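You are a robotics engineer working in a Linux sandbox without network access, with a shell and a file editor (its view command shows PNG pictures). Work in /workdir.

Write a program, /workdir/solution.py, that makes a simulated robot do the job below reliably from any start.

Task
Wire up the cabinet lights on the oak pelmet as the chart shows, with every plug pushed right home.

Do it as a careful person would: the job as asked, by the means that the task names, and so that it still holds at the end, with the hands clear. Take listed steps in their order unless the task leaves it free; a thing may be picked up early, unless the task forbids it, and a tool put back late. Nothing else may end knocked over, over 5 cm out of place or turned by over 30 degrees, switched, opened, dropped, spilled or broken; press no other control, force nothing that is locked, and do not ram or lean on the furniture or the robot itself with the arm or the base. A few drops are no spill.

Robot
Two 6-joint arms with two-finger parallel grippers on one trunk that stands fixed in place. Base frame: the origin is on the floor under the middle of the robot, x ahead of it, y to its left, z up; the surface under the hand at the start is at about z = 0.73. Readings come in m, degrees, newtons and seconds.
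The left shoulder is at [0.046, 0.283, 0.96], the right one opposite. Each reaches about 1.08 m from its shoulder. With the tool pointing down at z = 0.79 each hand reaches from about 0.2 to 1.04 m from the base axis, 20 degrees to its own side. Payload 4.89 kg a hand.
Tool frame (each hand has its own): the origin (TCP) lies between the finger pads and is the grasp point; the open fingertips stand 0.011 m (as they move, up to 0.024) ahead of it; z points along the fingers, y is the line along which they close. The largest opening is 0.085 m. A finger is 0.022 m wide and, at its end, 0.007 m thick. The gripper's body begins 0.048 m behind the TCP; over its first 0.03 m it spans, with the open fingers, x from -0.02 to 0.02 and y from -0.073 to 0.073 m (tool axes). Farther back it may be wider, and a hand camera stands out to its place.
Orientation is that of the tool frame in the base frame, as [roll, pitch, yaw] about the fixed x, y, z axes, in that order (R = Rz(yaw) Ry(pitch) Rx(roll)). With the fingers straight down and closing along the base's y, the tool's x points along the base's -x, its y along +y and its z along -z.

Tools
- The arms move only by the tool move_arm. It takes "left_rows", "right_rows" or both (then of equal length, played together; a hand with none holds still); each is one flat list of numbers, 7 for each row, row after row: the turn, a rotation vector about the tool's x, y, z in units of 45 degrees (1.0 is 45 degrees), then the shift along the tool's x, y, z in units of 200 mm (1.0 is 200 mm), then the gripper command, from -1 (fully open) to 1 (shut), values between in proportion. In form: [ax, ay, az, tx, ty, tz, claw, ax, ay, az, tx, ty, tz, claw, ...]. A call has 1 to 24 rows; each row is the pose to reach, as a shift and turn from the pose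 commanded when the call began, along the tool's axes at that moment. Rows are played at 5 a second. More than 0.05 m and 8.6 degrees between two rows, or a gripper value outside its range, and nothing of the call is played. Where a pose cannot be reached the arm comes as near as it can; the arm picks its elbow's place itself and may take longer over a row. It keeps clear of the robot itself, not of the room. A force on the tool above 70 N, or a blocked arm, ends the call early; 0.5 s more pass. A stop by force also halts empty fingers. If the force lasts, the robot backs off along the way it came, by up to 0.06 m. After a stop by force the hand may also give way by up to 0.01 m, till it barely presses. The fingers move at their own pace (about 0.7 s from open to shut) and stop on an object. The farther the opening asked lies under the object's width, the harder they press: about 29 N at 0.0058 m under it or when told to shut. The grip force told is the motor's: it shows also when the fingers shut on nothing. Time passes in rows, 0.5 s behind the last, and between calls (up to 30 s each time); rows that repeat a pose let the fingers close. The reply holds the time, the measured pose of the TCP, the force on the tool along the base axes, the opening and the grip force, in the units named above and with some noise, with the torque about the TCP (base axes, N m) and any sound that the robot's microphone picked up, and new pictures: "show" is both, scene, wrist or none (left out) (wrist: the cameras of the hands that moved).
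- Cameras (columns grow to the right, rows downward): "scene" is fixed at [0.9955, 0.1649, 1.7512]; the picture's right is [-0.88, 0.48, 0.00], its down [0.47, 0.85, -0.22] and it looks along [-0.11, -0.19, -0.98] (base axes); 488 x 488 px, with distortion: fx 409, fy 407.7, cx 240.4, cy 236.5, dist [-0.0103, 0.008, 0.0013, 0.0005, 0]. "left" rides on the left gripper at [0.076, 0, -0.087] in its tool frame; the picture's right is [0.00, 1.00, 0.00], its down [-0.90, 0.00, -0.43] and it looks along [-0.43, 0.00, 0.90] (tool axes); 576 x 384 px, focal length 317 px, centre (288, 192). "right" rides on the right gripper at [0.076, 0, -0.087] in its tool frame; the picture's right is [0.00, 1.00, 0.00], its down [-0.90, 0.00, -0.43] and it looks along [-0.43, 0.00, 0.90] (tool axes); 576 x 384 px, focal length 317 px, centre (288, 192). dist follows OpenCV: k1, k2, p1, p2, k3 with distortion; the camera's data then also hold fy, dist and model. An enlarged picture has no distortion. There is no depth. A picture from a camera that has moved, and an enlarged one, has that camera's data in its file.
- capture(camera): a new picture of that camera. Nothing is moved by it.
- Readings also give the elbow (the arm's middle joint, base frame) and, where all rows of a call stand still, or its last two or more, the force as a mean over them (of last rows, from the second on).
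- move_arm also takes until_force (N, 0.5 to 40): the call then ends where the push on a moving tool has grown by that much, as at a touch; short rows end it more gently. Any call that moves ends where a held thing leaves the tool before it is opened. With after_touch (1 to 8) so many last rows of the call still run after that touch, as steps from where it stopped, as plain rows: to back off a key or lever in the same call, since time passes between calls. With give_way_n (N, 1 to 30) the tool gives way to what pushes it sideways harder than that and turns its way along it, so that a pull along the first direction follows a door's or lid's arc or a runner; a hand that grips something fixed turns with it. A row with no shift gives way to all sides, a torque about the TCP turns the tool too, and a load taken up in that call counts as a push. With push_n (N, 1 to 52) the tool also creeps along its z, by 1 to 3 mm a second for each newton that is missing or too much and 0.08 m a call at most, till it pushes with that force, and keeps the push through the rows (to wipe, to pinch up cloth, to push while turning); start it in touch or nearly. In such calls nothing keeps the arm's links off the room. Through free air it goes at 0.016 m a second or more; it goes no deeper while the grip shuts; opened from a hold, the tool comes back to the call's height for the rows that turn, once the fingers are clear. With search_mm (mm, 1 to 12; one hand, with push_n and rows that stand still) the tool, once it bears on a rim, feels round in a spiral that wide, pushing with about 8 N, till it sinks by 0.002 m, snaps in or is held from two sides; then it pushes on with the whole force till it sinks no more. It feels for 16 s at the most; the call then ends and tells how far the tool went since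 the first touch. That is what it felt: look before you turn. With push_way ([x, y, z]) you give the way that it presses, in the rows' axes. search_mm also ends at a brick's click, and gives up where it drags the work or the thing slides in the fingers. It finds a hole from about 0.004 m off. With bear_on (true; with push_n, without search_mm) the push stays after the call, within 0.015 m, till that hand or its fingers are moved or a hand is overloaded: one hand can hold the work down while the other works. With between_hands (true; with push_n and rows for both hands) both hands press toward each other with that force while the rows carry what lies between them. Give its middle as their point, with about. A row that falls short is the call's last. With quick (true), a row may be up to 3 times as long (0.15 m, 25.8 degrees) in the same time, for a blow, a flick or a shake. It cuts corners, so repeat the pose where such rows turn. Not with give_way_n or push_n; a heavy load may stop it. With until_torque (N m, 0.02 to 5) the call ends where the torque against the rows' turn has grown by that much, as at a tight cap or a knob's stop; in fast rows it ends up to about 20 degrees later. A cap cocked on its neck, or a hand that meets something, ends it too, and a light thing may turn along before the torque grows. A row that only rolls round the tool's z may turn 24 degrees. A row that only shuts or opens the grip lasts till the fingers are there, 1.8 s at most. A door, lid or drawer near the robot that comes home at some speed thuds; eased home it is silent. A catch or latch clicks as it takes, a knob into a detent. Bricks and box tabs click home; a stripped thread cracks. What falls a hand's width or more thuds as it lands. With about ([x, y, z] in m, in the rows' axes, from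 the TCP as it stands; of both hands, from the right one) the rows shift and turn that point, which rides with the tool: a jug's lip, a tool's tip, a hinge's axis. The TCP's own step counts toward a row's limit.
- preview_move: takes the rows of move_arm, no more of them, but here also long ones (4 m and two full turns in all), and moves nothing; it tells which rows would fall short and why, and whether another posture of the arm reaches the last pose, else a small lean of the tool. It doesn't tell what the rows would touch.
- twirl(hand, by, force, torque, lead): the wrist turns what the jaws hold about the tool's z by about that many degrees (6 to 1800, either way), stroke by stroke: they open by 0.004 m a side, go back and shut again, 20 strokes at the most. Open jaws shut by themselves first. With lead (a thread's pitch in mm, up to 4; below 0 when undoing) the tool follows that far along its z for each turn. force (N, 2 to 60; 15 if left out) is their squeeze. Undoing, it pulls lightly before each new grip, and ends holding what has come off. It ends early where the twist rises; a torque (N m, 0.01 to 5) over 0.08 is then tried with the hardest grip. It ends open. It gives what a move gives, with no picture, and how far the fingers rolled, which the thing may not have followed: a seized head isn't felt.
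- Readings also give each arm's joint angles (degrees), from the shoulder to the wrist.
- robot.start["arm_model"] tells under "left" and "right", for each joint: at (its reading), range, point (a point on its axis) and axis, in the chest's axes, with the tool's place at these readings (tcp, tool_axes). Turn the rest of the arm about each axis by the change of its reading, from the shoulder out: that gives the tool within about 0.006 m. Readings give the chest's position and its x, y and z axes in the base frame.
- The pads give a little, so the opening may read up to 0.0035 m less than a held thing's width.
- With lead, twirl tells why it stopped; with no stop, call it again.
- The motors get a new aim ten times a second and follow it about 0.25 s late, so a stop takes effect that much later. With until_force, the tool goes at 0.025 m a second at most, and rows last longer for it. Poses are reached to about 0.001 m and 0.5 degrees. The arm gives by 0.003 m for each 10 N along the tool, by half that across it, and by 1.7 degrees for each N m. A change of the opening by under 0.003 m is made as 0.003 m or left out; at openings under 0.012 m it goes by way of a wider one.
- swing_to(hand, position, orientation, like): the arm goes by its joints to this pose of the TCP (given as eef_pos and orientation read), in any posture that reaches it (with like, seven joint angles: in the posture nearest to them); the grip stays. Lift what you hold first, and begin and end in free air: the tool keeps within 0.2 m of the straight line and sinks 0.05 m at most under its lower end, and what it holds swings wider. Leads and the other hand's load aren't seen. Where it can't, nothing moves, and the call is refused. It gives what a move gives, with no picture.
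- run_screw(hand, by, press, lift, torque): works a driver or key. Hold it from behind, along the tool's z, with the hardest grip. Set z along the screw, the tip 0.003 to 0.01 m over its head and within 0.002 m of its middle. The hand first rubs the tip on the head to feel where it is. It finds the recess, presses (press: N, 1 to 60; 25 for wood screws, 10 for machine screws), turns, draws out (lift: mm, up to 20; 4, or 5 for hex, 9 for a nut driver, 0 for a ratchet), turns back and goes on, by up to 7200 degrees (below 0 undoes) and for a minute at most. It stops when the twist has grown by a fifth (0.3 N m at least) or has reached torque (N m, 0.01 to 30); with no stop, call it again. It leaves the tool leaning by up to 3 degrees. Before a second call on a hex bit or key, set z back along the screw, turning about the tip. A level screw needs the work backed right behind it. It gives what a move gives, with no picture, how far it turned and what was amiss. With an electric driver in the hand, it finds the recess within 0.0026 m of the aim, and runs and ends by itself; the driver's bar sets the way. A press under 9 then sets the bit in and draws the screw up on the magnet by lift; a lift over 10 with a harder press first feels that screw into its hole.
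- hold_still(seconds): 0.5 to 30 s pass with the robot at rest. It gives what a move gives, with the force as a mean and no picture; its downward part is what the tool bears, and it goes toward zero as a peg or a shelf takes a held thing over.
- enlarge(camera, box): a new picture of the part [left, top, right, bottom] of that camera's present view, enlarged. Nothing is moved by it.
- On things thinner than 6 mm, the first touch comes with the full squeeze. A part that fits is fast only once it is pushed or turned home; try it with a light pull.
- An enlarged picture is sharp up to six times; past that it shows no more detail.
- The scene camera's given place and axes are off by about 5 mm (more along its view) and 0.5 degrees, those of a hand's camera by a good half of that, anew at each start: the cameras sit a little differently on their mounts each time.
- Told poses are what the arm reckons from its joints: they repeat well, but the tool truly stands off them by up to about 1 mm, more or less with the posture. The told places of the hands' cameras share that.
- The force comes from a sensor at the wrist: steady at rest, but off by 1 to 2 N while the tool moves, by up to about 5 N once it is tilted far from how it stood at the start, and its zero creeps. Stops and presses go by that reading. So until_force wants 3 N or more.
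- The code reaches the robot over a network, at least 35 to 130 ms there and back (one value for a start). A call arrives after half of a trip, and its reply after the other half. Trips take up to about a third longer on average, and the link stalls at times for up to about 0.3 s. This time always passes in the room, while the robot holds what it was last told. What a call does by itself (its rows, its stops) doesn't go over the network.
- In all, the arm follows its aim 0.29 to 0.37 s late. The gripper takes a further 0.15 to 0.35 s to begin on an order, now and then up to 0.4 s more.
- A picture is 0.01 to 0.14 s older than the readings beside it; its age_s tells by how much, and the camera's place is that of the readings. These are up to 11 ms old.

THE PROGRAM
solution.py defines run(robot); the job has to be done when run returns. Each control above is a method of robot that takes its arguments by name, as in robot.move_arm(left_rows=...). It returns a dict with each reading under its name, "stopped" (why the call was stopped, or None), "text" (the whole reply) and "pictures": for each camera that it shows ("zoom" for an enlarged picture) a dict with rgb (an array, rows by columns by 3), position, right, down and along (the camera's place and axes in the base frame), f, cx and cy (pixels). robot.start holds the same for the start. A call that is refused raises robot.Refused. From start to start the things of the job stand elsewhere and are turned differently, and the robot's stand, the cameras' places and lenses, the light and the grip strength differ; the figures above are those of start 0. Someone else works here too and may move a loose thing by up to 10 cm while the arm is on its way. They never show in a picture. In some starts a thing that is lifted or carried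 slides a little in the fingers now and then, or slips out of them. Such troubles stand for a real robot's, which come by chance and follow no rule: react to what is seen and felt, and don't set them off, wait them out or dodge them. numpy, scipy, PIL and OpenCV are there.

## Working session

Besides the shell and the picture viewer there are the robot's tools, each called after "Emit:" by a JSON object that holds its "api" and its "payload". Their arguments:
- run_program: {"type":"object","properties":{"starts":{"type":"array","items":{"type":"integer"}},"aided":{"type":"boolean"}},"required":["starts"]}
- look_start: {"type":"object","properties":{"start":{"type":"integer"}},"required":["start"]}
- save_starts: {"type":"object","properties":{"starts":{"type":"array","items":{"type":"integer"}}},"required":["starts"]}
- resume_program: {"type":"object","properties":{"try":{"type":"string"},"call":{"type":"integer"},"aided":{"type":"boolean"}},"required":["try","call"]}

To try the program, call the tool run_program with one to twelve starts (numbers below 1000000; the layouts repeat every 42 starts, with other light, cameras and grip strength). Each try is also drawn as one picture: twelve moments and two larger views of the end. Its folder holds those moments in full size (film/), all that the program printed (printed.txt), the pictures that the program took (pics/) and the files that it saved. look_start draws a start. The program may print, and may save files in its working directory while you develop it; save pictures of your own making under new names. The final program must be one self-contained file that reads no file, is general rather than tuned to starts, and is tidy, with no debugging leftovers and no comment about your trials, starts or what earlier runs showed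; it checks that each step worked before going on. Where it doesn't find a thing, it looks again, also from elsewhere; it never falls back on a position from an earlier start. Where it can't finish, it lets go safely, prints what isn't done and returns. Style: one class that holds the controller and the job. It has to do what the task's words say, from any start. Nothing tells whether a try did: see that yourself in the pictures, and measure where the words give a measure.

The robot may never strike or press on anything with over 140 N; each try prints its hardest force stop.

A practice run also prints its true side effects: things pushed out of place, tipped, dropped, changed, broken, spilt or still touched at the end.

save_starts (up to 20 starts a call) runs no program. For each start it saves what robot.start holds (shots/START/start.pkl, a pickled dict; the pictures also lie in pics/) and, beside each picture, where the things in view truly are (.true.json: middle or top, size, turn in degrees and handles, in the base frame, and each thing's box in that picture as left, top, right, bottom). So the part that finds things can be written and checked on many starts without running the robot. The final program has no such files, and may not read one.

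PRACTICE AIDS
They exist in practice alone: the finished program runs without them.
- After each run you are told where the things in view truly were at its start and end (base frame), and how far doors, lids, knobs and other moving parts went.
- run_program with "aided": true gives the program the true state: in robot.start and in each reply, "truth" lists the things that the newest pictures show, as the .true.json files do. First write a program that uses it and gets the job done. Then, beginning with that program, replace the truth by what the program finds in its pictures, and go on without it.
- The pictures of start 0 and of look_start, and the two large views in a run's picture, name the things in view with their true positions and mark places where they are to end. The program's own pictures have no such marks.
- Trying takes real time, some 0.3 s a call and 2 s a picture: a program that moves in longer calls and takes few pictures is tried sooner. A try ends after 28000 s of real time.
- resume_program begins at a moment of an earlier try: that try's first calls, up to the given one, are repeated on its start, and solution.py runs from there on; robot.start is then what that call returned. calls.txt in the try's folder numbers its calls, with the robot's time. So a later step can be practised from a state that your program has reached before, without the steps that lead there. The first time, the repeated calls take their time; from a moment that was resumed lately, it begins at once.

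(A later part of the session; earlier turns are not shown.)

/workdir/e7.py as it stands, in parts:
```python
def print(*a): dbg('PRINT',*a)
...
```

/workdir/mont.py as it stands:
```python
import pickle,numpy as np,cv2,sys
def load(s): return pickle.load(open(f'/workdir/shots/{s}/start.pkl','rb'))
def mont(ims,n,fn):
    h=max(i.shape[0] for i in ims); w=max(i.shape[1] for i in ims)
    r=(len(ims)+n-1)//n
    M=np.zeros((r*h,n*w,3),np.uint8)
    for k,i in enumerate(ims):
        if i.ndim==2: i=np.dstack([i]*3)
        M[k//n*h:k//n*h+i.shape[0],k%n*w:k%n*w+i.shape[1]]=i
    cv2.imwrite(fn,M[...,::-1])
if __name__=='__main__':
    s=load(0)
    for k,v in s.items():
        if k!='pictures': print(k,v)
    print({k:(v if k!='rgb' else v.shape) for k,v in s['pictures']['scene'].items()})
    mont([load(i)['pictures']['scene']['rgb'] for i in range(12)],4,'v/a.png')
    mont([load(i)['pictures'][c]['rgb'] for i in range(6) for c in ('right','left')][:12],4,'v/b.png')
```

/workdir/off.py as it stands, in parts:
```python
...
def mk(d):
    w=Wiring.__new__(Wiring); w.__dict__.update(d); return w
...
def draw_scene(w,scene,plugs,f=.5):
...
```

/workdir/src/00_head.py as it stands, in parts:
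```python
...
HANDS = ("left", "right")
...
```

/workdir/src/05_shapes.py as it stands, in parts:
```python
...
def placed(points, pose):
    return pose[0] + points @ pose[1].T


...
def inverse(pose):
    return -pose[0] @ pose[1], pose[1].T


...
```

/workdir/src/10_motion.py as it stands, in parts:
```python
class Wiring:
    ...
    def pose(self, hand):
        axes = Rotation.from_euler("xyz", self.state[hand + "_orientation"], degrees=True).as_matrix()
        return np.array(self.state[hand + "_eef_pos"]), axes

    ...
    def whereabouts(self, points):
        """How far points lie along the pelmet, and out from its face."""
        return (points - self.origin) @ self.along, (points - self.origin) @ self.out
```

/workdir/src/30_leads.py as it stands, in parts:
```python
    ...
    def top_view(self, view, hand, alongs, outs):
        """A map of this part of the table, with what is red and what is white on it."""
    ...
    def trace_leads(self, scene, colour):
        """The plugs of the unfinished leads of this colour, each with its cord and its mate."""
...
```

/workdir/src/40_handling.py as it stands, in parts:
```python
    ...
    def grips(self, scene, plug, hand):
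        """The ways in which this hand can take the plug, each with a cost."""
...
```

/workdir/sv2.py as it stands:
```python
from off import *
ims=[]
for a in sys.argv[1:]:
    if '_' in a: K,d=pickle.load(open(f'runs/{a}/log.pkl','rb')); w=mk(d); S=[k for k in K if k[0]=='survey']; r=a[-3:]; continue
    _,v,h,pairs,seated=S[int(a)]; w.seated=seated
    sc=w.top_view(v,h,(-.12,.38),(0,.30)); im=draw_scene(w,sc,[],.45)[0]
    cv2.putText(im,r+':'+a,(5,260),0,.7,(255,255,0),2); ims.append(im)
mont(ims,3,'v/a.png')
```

Emit:
{"api": "resume_program", "payload": {"try": "022_start212", "call": 338}}

```text
start 212: the program ran to its end; ended at 603 s after 6 calls; force stops 0; side effects: lamp lead is still touched; picture: runs/023_start212/film.png
truly, at the start (base frame, m): red supply lead middle [0.753, -0.395, 0.733]; red supply plug middle [0.741, -0.3, 0.736], turned 117.0 degrees; red supply plug middle [0.702, -0.314, 0.736], turned 97.0 degrees; red supply lead middle [0.699, -0.162, 0.733]; red supply plug middle [0.676, -0.07, 0.736], turned 124.0 degrees; red supply plug middle [0.639, -0.089, 0.736], turned 104.0 degrees; white lamp lead middle [0.79, -0.145, 0.732]; white lamp plug middle [0.768, -0.013, 0.736], turned 117.0 degrees; white lamp plug middle [0.728, -0.026, 0.736], turned 107.0 degrees; white lamp lead middle [0.692, 0.211, 0.732]; white lamp plug middle [0.79, 0.119, 0.736], turned 134.0 degrees; white lamp plug middle [0.757, 0.094, 0.736], turned 129.0 degrees; white lamp lead middle [0.609, 0.15, 0.732]; white lamp plug middle [0.64, 0.024, 0.736], turned 98.0 degrees; white lamp plug middle [0.599, 0.014, 0.736], turned 115.0 degrees; wiring chart middle [0.33, -0.012, 0.863], turned 89.0 degrees
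truly, at the end (base frame, m): red supply lead middle [0.669, -0.232, 0.746]; red supply plug middle [0.578, -0.198, 0.76], turned -88.0 degrees; red supply plug middle [0.578, -0.26, 0.76], turned 9.0 degrees; red supply lead middle [0.67, -0.126, 0.746]; red supply plug middle [0.578, -0.098, 0.76], turned 59.0 degrees; red supply plug middle [0.578, -0.152, 0.76], turned -43.0 degrees; white lamp lead middle [0.793, -0.144, 0.732]; white lamp plug middle [0.768, -0.013, 0.736], turned 147.0 degrees; white lamp plug middle [0.728, -0.026, 0.736], turned 168.0 degrees; white lamp lead middle [0.648, 0.131, 0.753]; white lamp plug middle [0.576, 0.034, 0.76], turned -160.0 degrees; white lamp plug middle [0.772, 0.089, 0.737], turned 139.0 degrees; white lamp lead middle [0.663, 0.089, 0.81]; white lamp plug middle [0.576, -0.054, 0.76], turned 93.0 degrees; white lamp plug middle [0.576, 0.182, 0.76], turned 161.0 degrees; wiring chart middle [0.33, -0.012, 0.863], turned 89.0 degrees
```

```bash
cd /workdir && cut -c1-230 runs/023_start212/out.txt; python sv2.py 022_start212 7 8; python -c "
import cv2,numpy as np
ims=[cv2.imread(f'runs/023_start212/my_{c}.png') for c in 'abcd']; ims=[cv2.resize(i,(675,450)) for i in ims]
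a=cv2.imread('v/a.png'); a=np.pad(a,((0,0),(0,max(0,1350-a.shape[1])),(0,0)))[:,:1350]
cv2.imwrite('v/a.png',np.vstack([a,np.hstack(ims[:2]),np.hstack(ims[2:])]))"
```

```text
   # 2 600.4 right {}  [0.7679, -0.0003, 0.9681] [146.8, 46.3, -115.1] [-0.1, -2.2, 2.9] 0.0851 {}
   # 4 602.6 left {}  [0.7175, 0.1642, 0.8447] [179.7, 0.4, 106.4] [-0.1, -0.2, -0.8] 0.0851 {}
```

View /workdir/v/a.png

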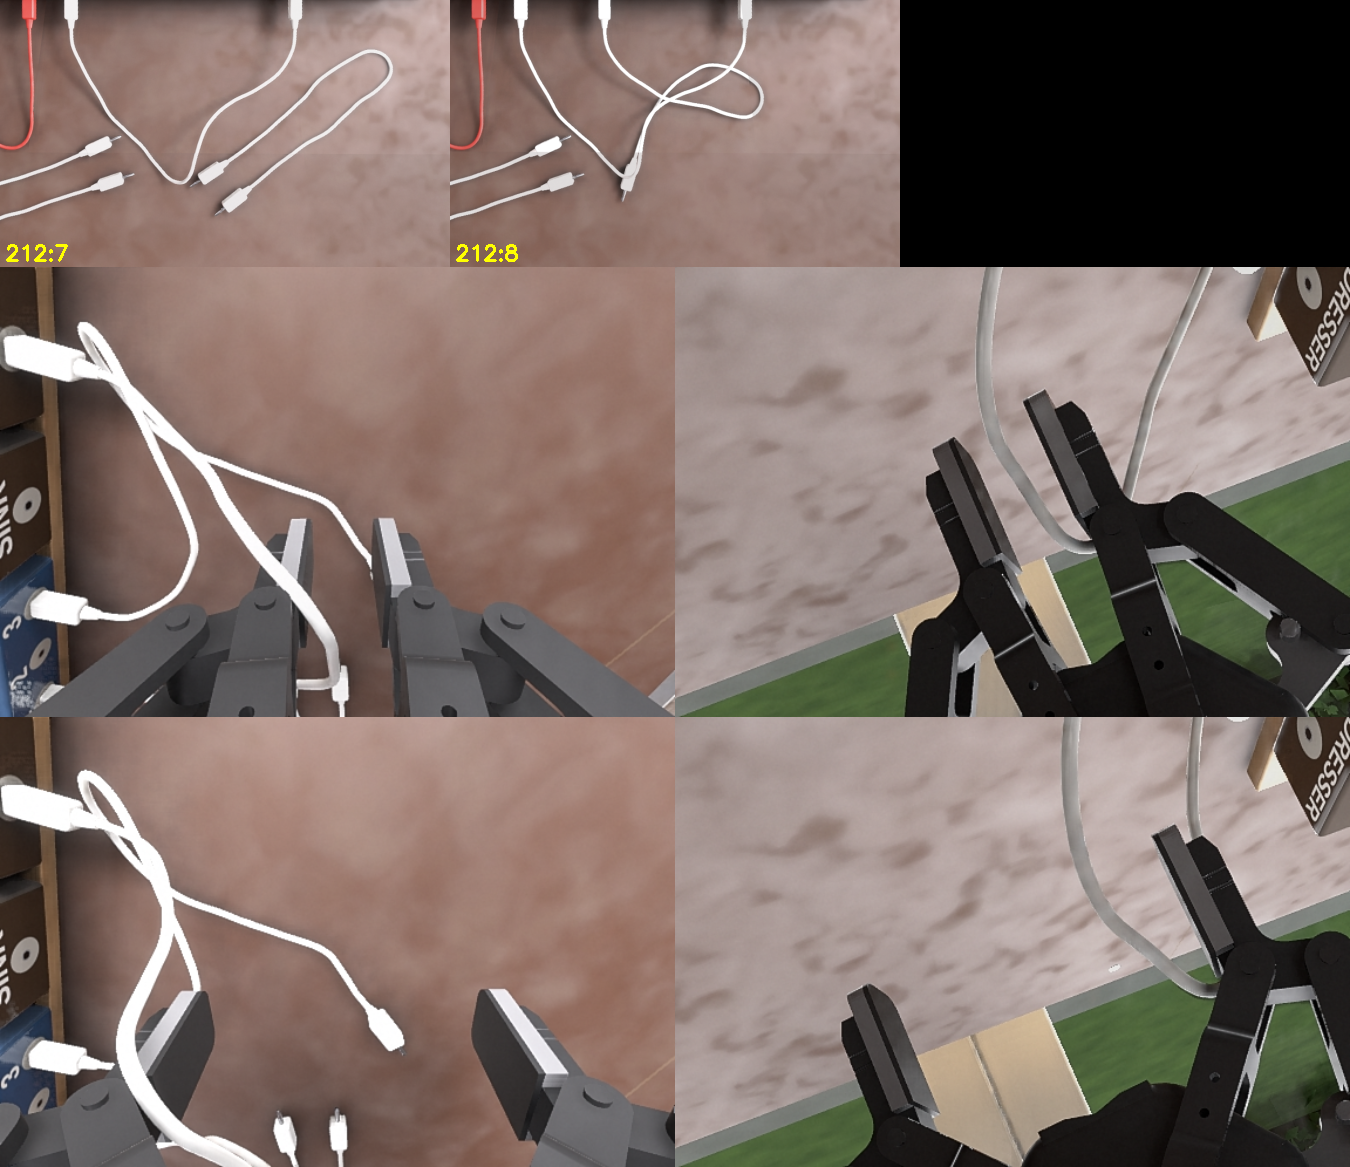

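```bash
cd /workdir && grep -E "^(survey|TAKE|TOW|PRINT|LAID|  seen white)" runs/022_start207/out.txt | cut -c1-150 | head -62 | sed 's/ call.* t / t /'; sed -i 's/,.45)\[0\]/,.36)[0]/; s/(5,260)/(5,208)/; s/mont(ims,3/mont(ims,4/' sv2.py; python sv2.py 022_start207 0 3 4 5 6 7 8 9 10 11 12 13 14 15 16 17
```

```text
survey 0 right t 81.9 []
  seen white (-25,28,79)>5:102 (216,205,119)>4:102 (72,179,-125)>3:103 (95,144,-125)>2:103 (194,170,119)>1:102 (-33,70,79)>0:102
TAKE red [-165.   83.] -> 3 right 1.4 True
survey 1 right t 144.8 [3]
  seen white (-24,28,79)>5:147 (72,179,-125)>3:132 (216,205,119)>4:132 (95,144,-125)>1:132 (195,169,119)>2:132 (-33,70,79)>0:147
TAKE red [-148.   41.] -> 2 right 0.3 True
survey 2 right t 203.8 [2, 3]
  seen white (-25,28,79)>5:232 (216,205,119)>4:227 (72,179,-125)>3:227 (95,144,-125)>2:227 (194,169,119)>1:227 (-34,70,79)>0:232
TAKE red [-224.  133.] -> 0 right 1.2 True
survey 3 right t 255.9 [0, 2, 3]
  seen white (-25,28,79)>5:146 (72,179,-125)>3:129 (216,205,119)>4:129 (95,144,-125)>1:129 (194,169,119)>2:129 (-33,70,79)>0:146
TAKE red [-217.  175.] -> 1 right 1.4 True
survey 4 left t 324.3 [0, 1, 2, 3]
  seen white (-25,29,79)>5:231 (217,206,119)>4:230 (72,180,-125)>3:230 (95,145,-125)>2:230 (194,170,119)>1:230 (-34,71,79)>0:231
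TAKE white [ 95. 145.] -> 6 left 2.2 True
survey 5 left t 386.4 [0, 1, 2, 3, 6]
  seen white (-25,30,79)>4:161 (216,207,119)>3:230 (72,181,-125)>5:161 (195,171,119)>1:230 (-38,82,94)>0:161 S(53,14,0)>2:161
TAKE white [ 72. 181.] -> 7 left 2.2 True
survey 6 left t 442.0 [0, 1, 2, 3, 6, 7]
  seen white (-25,30,79)>3:250 (216,207,119)>2:250 (194,171,119)>1:250 (-38,82,94)>0:250
TAKE white [194. 171.] -> 9 left 2.0 True
survey 7 left t 503.7 [0, 1, 2, 3, 6, 7, 9]
  seen white (-25,30,79)>2:141 (222,206,109)>3:141 (-38,82,94)>0:141 S(281,14,0)>1:141
TAKE white [222. 206.] -> 5 left 1.8 True
survey 8 left t 561.3 [0, 1, 2, 3, 5, 6, 7, 9]
  seen white (-26,30,79)>1:inf (-38,82,94)>0:inf
TOW left [ 54. 122.] [133. 261.] 2.6
PRINT Trying again: the lead is caught or has slipped.
survey 9 left t 594.7 [0, 1, 2, 3, 5, 6, 7, 9]
  seen white (-26,30,79)>1:inf (-31,77,84)>0:inf
TAKE white [-31.  77.] -> 8 left 7.8 True
LAID [143. 150.]
survey 10 left t 673.5 [0, 1, 2, 3, 5, 6, 7, 9]
  seen white (-25,29,79)>1:inf (143,162,-15)>0:inf
TOW left [ 74. 118.] [115. 272.] 3.3
PRINT Trying again: the lead is caught or has slipped.
survey 11 left t 704.5 [0, 1, 2, 3, 5, 6, 7, 9]
  seen white (-27,30,79)>1:inf (140,164,-15)>0:inf
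TOW left [ 90. 105.] [ 48. 259.] 8.9
PRINT Trying again: the lead is caught or has slipped.
survey 12 right t 742.5 [0, 1, 2, 3, 5, 6, 7, 9]
  seen white (-24,28,79)>1:inf (134,164,-15)>0:inf
TOW left [ 84. 208.] [169. 293.] 6.1
PRINT Trying again: the lead is caught or has slipped.
survey 13 left t 781.2 [0, 1, 2, 3, 5, 6, 7, 9]
  seen white (-25,30,79)>1:inf (123,168,-10)>0:inf
TOW left [159. 190.] [313. 149.] 1.1
PRINT Trying again: the lead is caught or has slipped.
survey 14 left t 818.6 [0, 1, 2, 3, 5, 6, 7, 9]
  seen white (-26,30,74)>1:inf (131,136,-20)>0:inf
TAKE white [131. 136.] -> 8 left 10.0 True
PRINT Trying again: the fingers did not shut on the plug alone.
survey 15 left t 848.9 [0, 1, 2, 3, 5, 6, 7, 9]
  seen white (-25,30,79)>1:inf (133,135,-5)>0:inf
TOW left [129. 209.] [-31. 209.] 6.6
PRINT Trying again: the lead is caught or has slipped.
survey 16 left t 886.9 [0, 1, 2, 3, 5, 6, 7, 9]
  seen white (129,126,-25)>1:inf (-26,30,74)>0:inf
TOW left [183. 188.] [338. 230.] 12.2
PRINT Trying again: the lead is caught or has slipped.
survey 17 right t 925.5 [0, 1, 2, 3, 5, 6, 7, 9]
  seen white (-25,29,74)>1:inf (130,125,0)>0:inf
```

View /workdir/v/a.png

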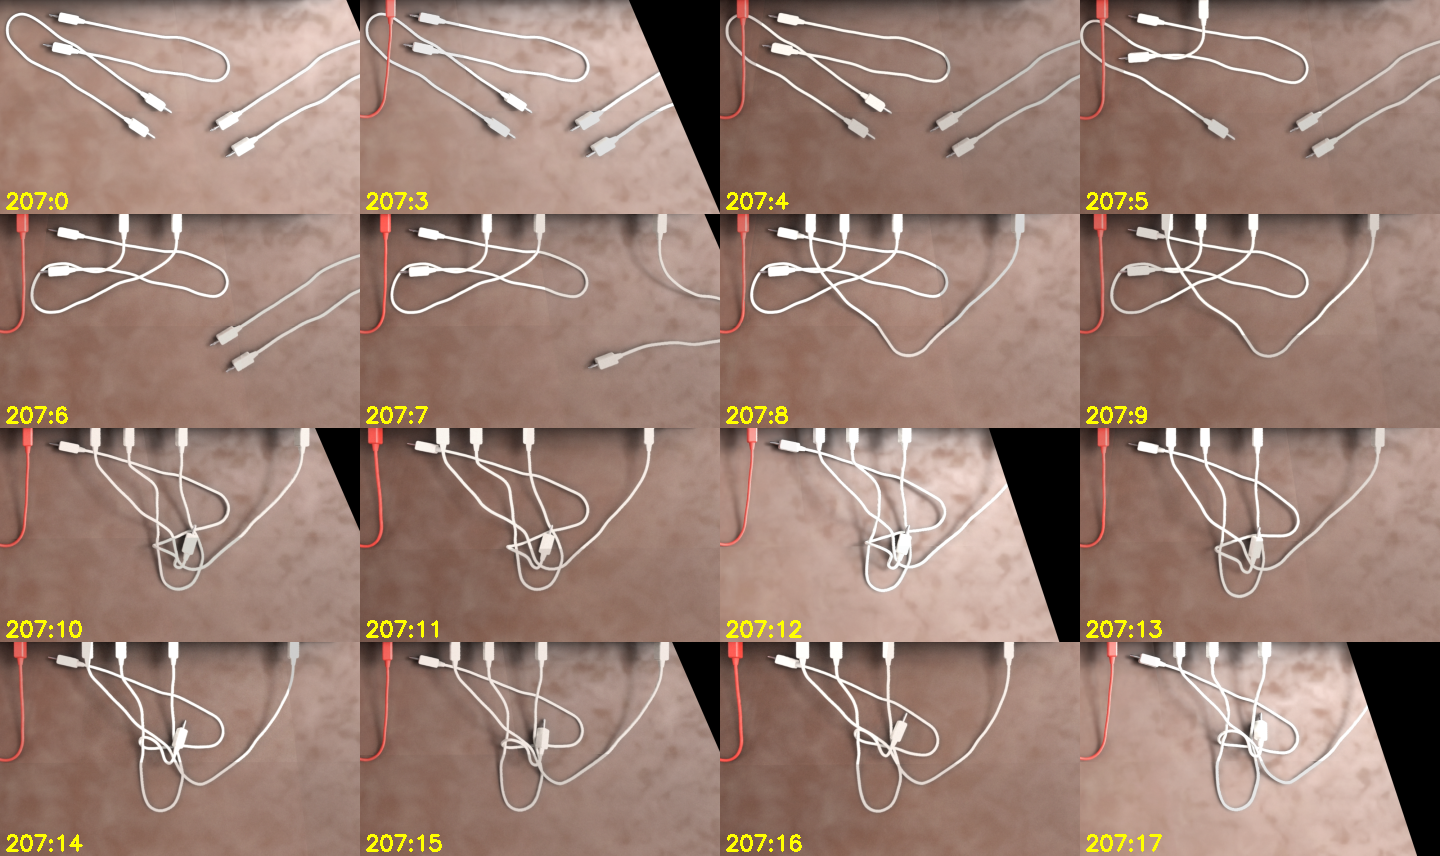

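```bash
cd /workdir && grep -E "^(survey|TAKE|TOW|PRINT|LAID)" runs/022_start214/out.txt | cut -c1-50 | sed 's/ [lr][a-z]* call.*//; s/PRINT Trying again: the lead is caught.*/CAUGHT/' | tr '\n' ' ' | sed 's/survey/\n/g'; sed -i 's/(-.12,.38)/(-.2,.3)/' sv2.py; python sv2.py 022_start214 0 1 2 3 4 5 6 7 8 10 12 14 16 17 18 19
```

```text
 0 TAKE red [-114.   77.] -> 2 right 2.0 True 
 1 TAKE white [115. 176.] -> 9 left 1.0 True 
 2 TAKE red [-54.  90.] -> 3 right 0.5 True 
 3 TAKE white [103. 217.] -> 5 left 3.9 True 
 4 TAKE white [107.  42.] -> 6 right 7.0 True 
 5 TOW left [ 92. 151.] [247. 193.] 9.2 CAUGHT 
 6 TOW left [104. 162.] [259. 204.] 10.1 CAUGHT 
 7 TOW right [  4. 162.] [-54. 177.] 9.1 
 8 TOW right [-50. 144.] [-74. 231.] 10.2 CAUGHT 
 9 TOW right [-25. 169.] [-163.   88.] 6.6 
 10 TOW right [-30. 109.] [-62. 225.] 5.2 CAUGHT 
 11 TOW right [-32. 114.] [-94. 213.] 17.5 CAUGHT 
 12 TOW right [-92. 161.] [-150.  177.] 9.7 CAUGHT 
 13 TOW right [-92. 158.] [-144.  188.] 22.4 CAUGHT 
 14 TOW right [-117.  166.] [-203.   85.] 15.8 
 15 TAKE white [-32. 136.] -> 7 right 3.2 True LAID [ 59. 165.] 
 16 TAKE white [ 55. 162.] -> 7 left 5.9 True 
 17 TAKE white [ 7. 90.] -> 8 right 1.4 True 
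 18 TAKE white [ 42. 132.] -> 4 right 1.3 True 
 19 TAKE red [-95. 271.] -> 0 right 7.0 True 
 20 TAKE red [-111.  267.] -> 1 right 4.7 True PRINT All leads are plugged in as the chart shows. 
```

View /workdir/v/a.png

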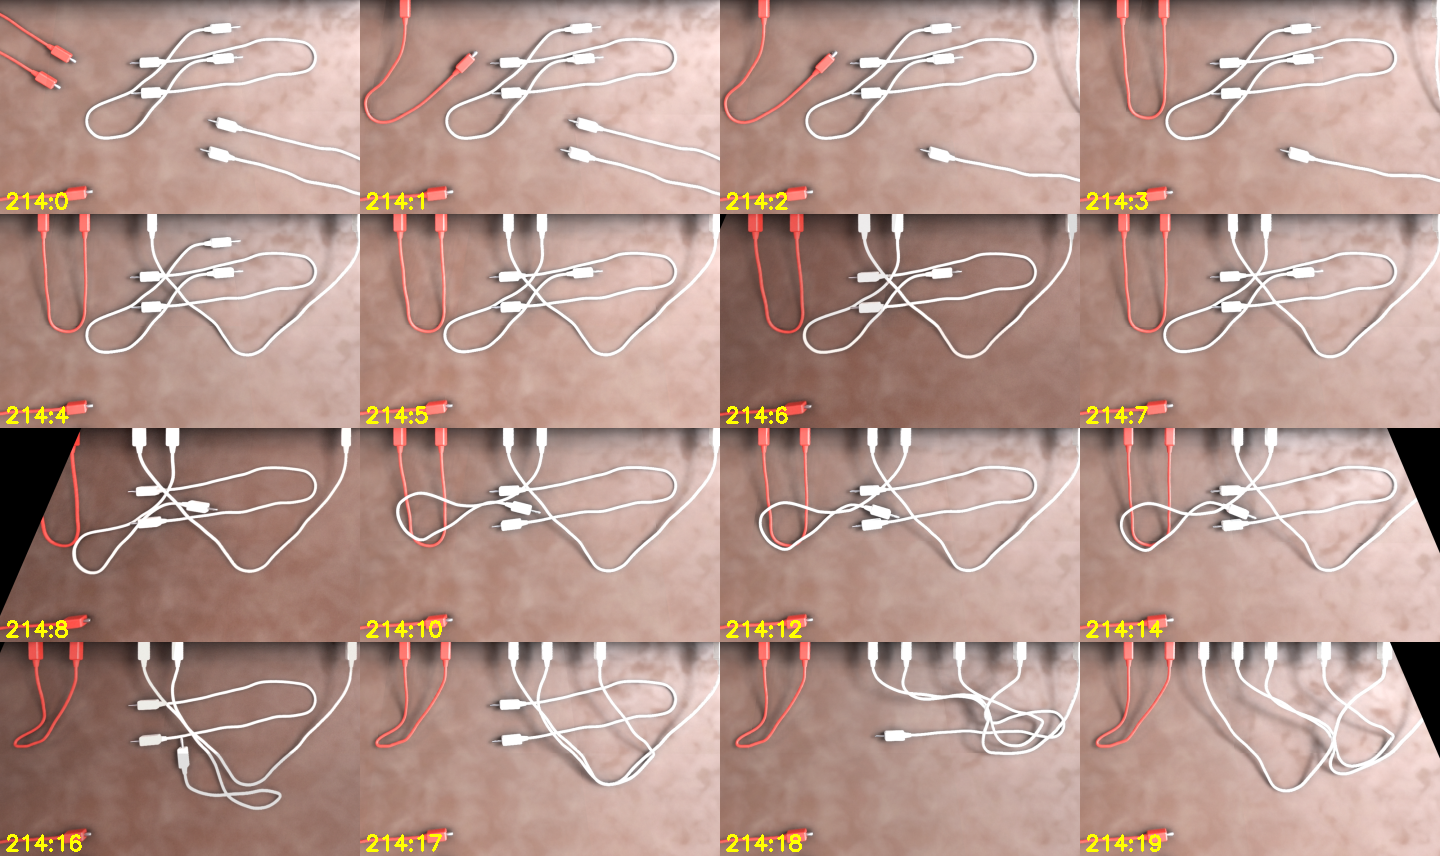

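```bash
cd /workdir && cat pl.py; cat > t1.py <<'EOF'
from off import *
ims=[]
for a in sys.argv[1:]:
    if '_' in a: K,d=pickle.load(open(f'runs/{a}/log.pkl','rb')); w=mk(d); S=[k for k in K if k[0]=='survey']; r=a[-3:]; continue
    _,v,h,pairs,seated=S[int(a)]; w.seated=seated; w.pairs=pairs; w.handled=[]
    sc=w.scene=w.top_view(v,h,(-.2,.36),(0,.30)); t=time.time(); P=w.trace_leads(sc,'white'); print(r,a,round(time.time()-t,1))
    for p in P:
        if p.socket is None:
            over=[(abs(placed(o.cord,inverse(p.pose)))<[.019,.009,1]).all(1).sum() for o in P]
            print('  ',np.multiply(w.whereabouts(p.pose[0]),1e3).round(),over,[round(min([g.cost for g in w.grips(sc,p,hh)],default=99),1) for hh in HANDS])
    im=draw_scene(w,sc,P,.42)[1]; cv2.putText(im,r+':'+a,(5,240),0,.7,(255,255,0),2); ims.append(im)
mont(ims,3,'v/a.png')
EOF
python t1.py 022_start214 0 5 10 020_start198 5 022_start207 4 8
```

```text
from off import *
from multiprocessing import Pool
def one(a):
    r,i=a
    K,d=pickle.load(open(f'runs/{r}/log.pkl','rb')); w=mk(d); S=[k for k in K if k[0]=='survey']
    _,v,h,pairs,seated=S[i]; w.seated=seated; w.pairs=pairs; w.handled=[]; w.parked={HANDS[h=='left']}
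    sc=w.scene=w.top_view(v,h,WORK_ALONG,WORK_OUT); im=sample(v.rgb,project(v,sc.grid))[::2,::2].copy()
    px=lambda p:tuple(np.round((np.array(w.whereabouts(p))-[WORK_ALONG[0],WORK_OUT[0]])*1e3).astype(int))
    t=time.time()
    try: act=w.next_step(0)
    except RuntimeError as e: return im[:330,200:600],f'{r} {i} {e}'
    if act.func.__name__=='tow':
        p=act.args[0]; cv2.arrowedLine(im,px(p.tool[0]),px(p.goal[0]),(0,255,0),2); c=p.tool[0]; s=f'tow {p.cost:.1f}'
    else:
        p,g,k=act.args; cv2.arrowedLine(im,px(p.pose[0]),px(w.sockets[h][k]),(0,0,255),1); c=p.pose[0]; s=f'take {g.total:.1f} {g.direct}'
    x=int(np.clip(px(c)[0]-200,0,im.shape[1]-400)); im=im[:330,x:x+400].copy(); cv2.putText(im,r[2:].replace('start','')+f' {i} '+s,(3,320),0,.6,(255,255,0),2)
    return im,f'{r} {i} {s} {time.time()-t:.1f}s'
if __name__=='__main__':
    J=[]
    for a in sys.argv[1:]:
        if '_' in a: r=a
        else: J.append((r,int(a)))
    with Pool(2) as p: R=p.map(one,J)
    print('\n'.join(r[1] for r in R)); mont([r[0] for r in R],4,'v/a.png')
214 0 3.0
   [114. 176.] [0, 0, 0, 0, 0, 0] [0.3, 2.6]
   [106.  42.] [0, 0, 0, 0, 0, 0] [6.1, 6.1]
   [103. 216.] [0, 0, 0, 0, 0, 0] [3.2, 7.9]
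   [109.  84.] [0, 0, 0, 0, 3, 3] [27.7, 27.7]
   [  9. 131.] [0, 1, 0, 1, 0, 0] [28.4, 28.4]
   [ 7. 89.] [0, 1, 0, 1, 0, 0] [6.5, 6.5]
214 5 1.9
   [109.  84.] [0, 3, 2, 0] [33.7, 33.7]
   [ 7. 89.] [0, 0, 0, 0] [8.5, 8.5]
   [  9. 131.] [0, 0, 0, 0] [35.4, 33.9]
214 10 1.9
   [ 25. 114.] [0, 0, 0, 0] [47.4, 47.4]
   [ 10. 136.] [0, 0, 0, 0] [18.3, 12.0]
   [ 7. 90.] [6, 0, 0, 7] [52.5, 52.6]
198 5 2.0
   [-17. 104.] [0, 0, 0, 13] [0.3, 0.3]
   [173. 250.] [0, 0, 0, 0] [0.3, 99]
   [168. 209.] [0, 0, 0, 0] [0.3, 5.5]
207 4 3.0
   [-25.  29.] [0, 0, 0, 0, 0, 0] [10.0, 10.0]
   [217. 206.] [0, 0, 0, 0, 0, 0] [0.3, 99]
   [ 72. 180.] [0, 0, 0, 0, 0, 0] [0.3, 2.6]
   [ 95. 145.] [0, 0, 0, 0, 0, 0] [0.3, 0.3]
   [194. 170.] [0, 0, 0, 0, 0, 0] [0.3, 99]
   [-34.  71.] [0, 0, 3, 3, 0, 0] [13.7, 13.7]
207 8 1.0
   [-26.  30.] [0, 0] [10.0, 10.0]
   [-38.  82.] [0, 0] [36.0, 34.7]
```

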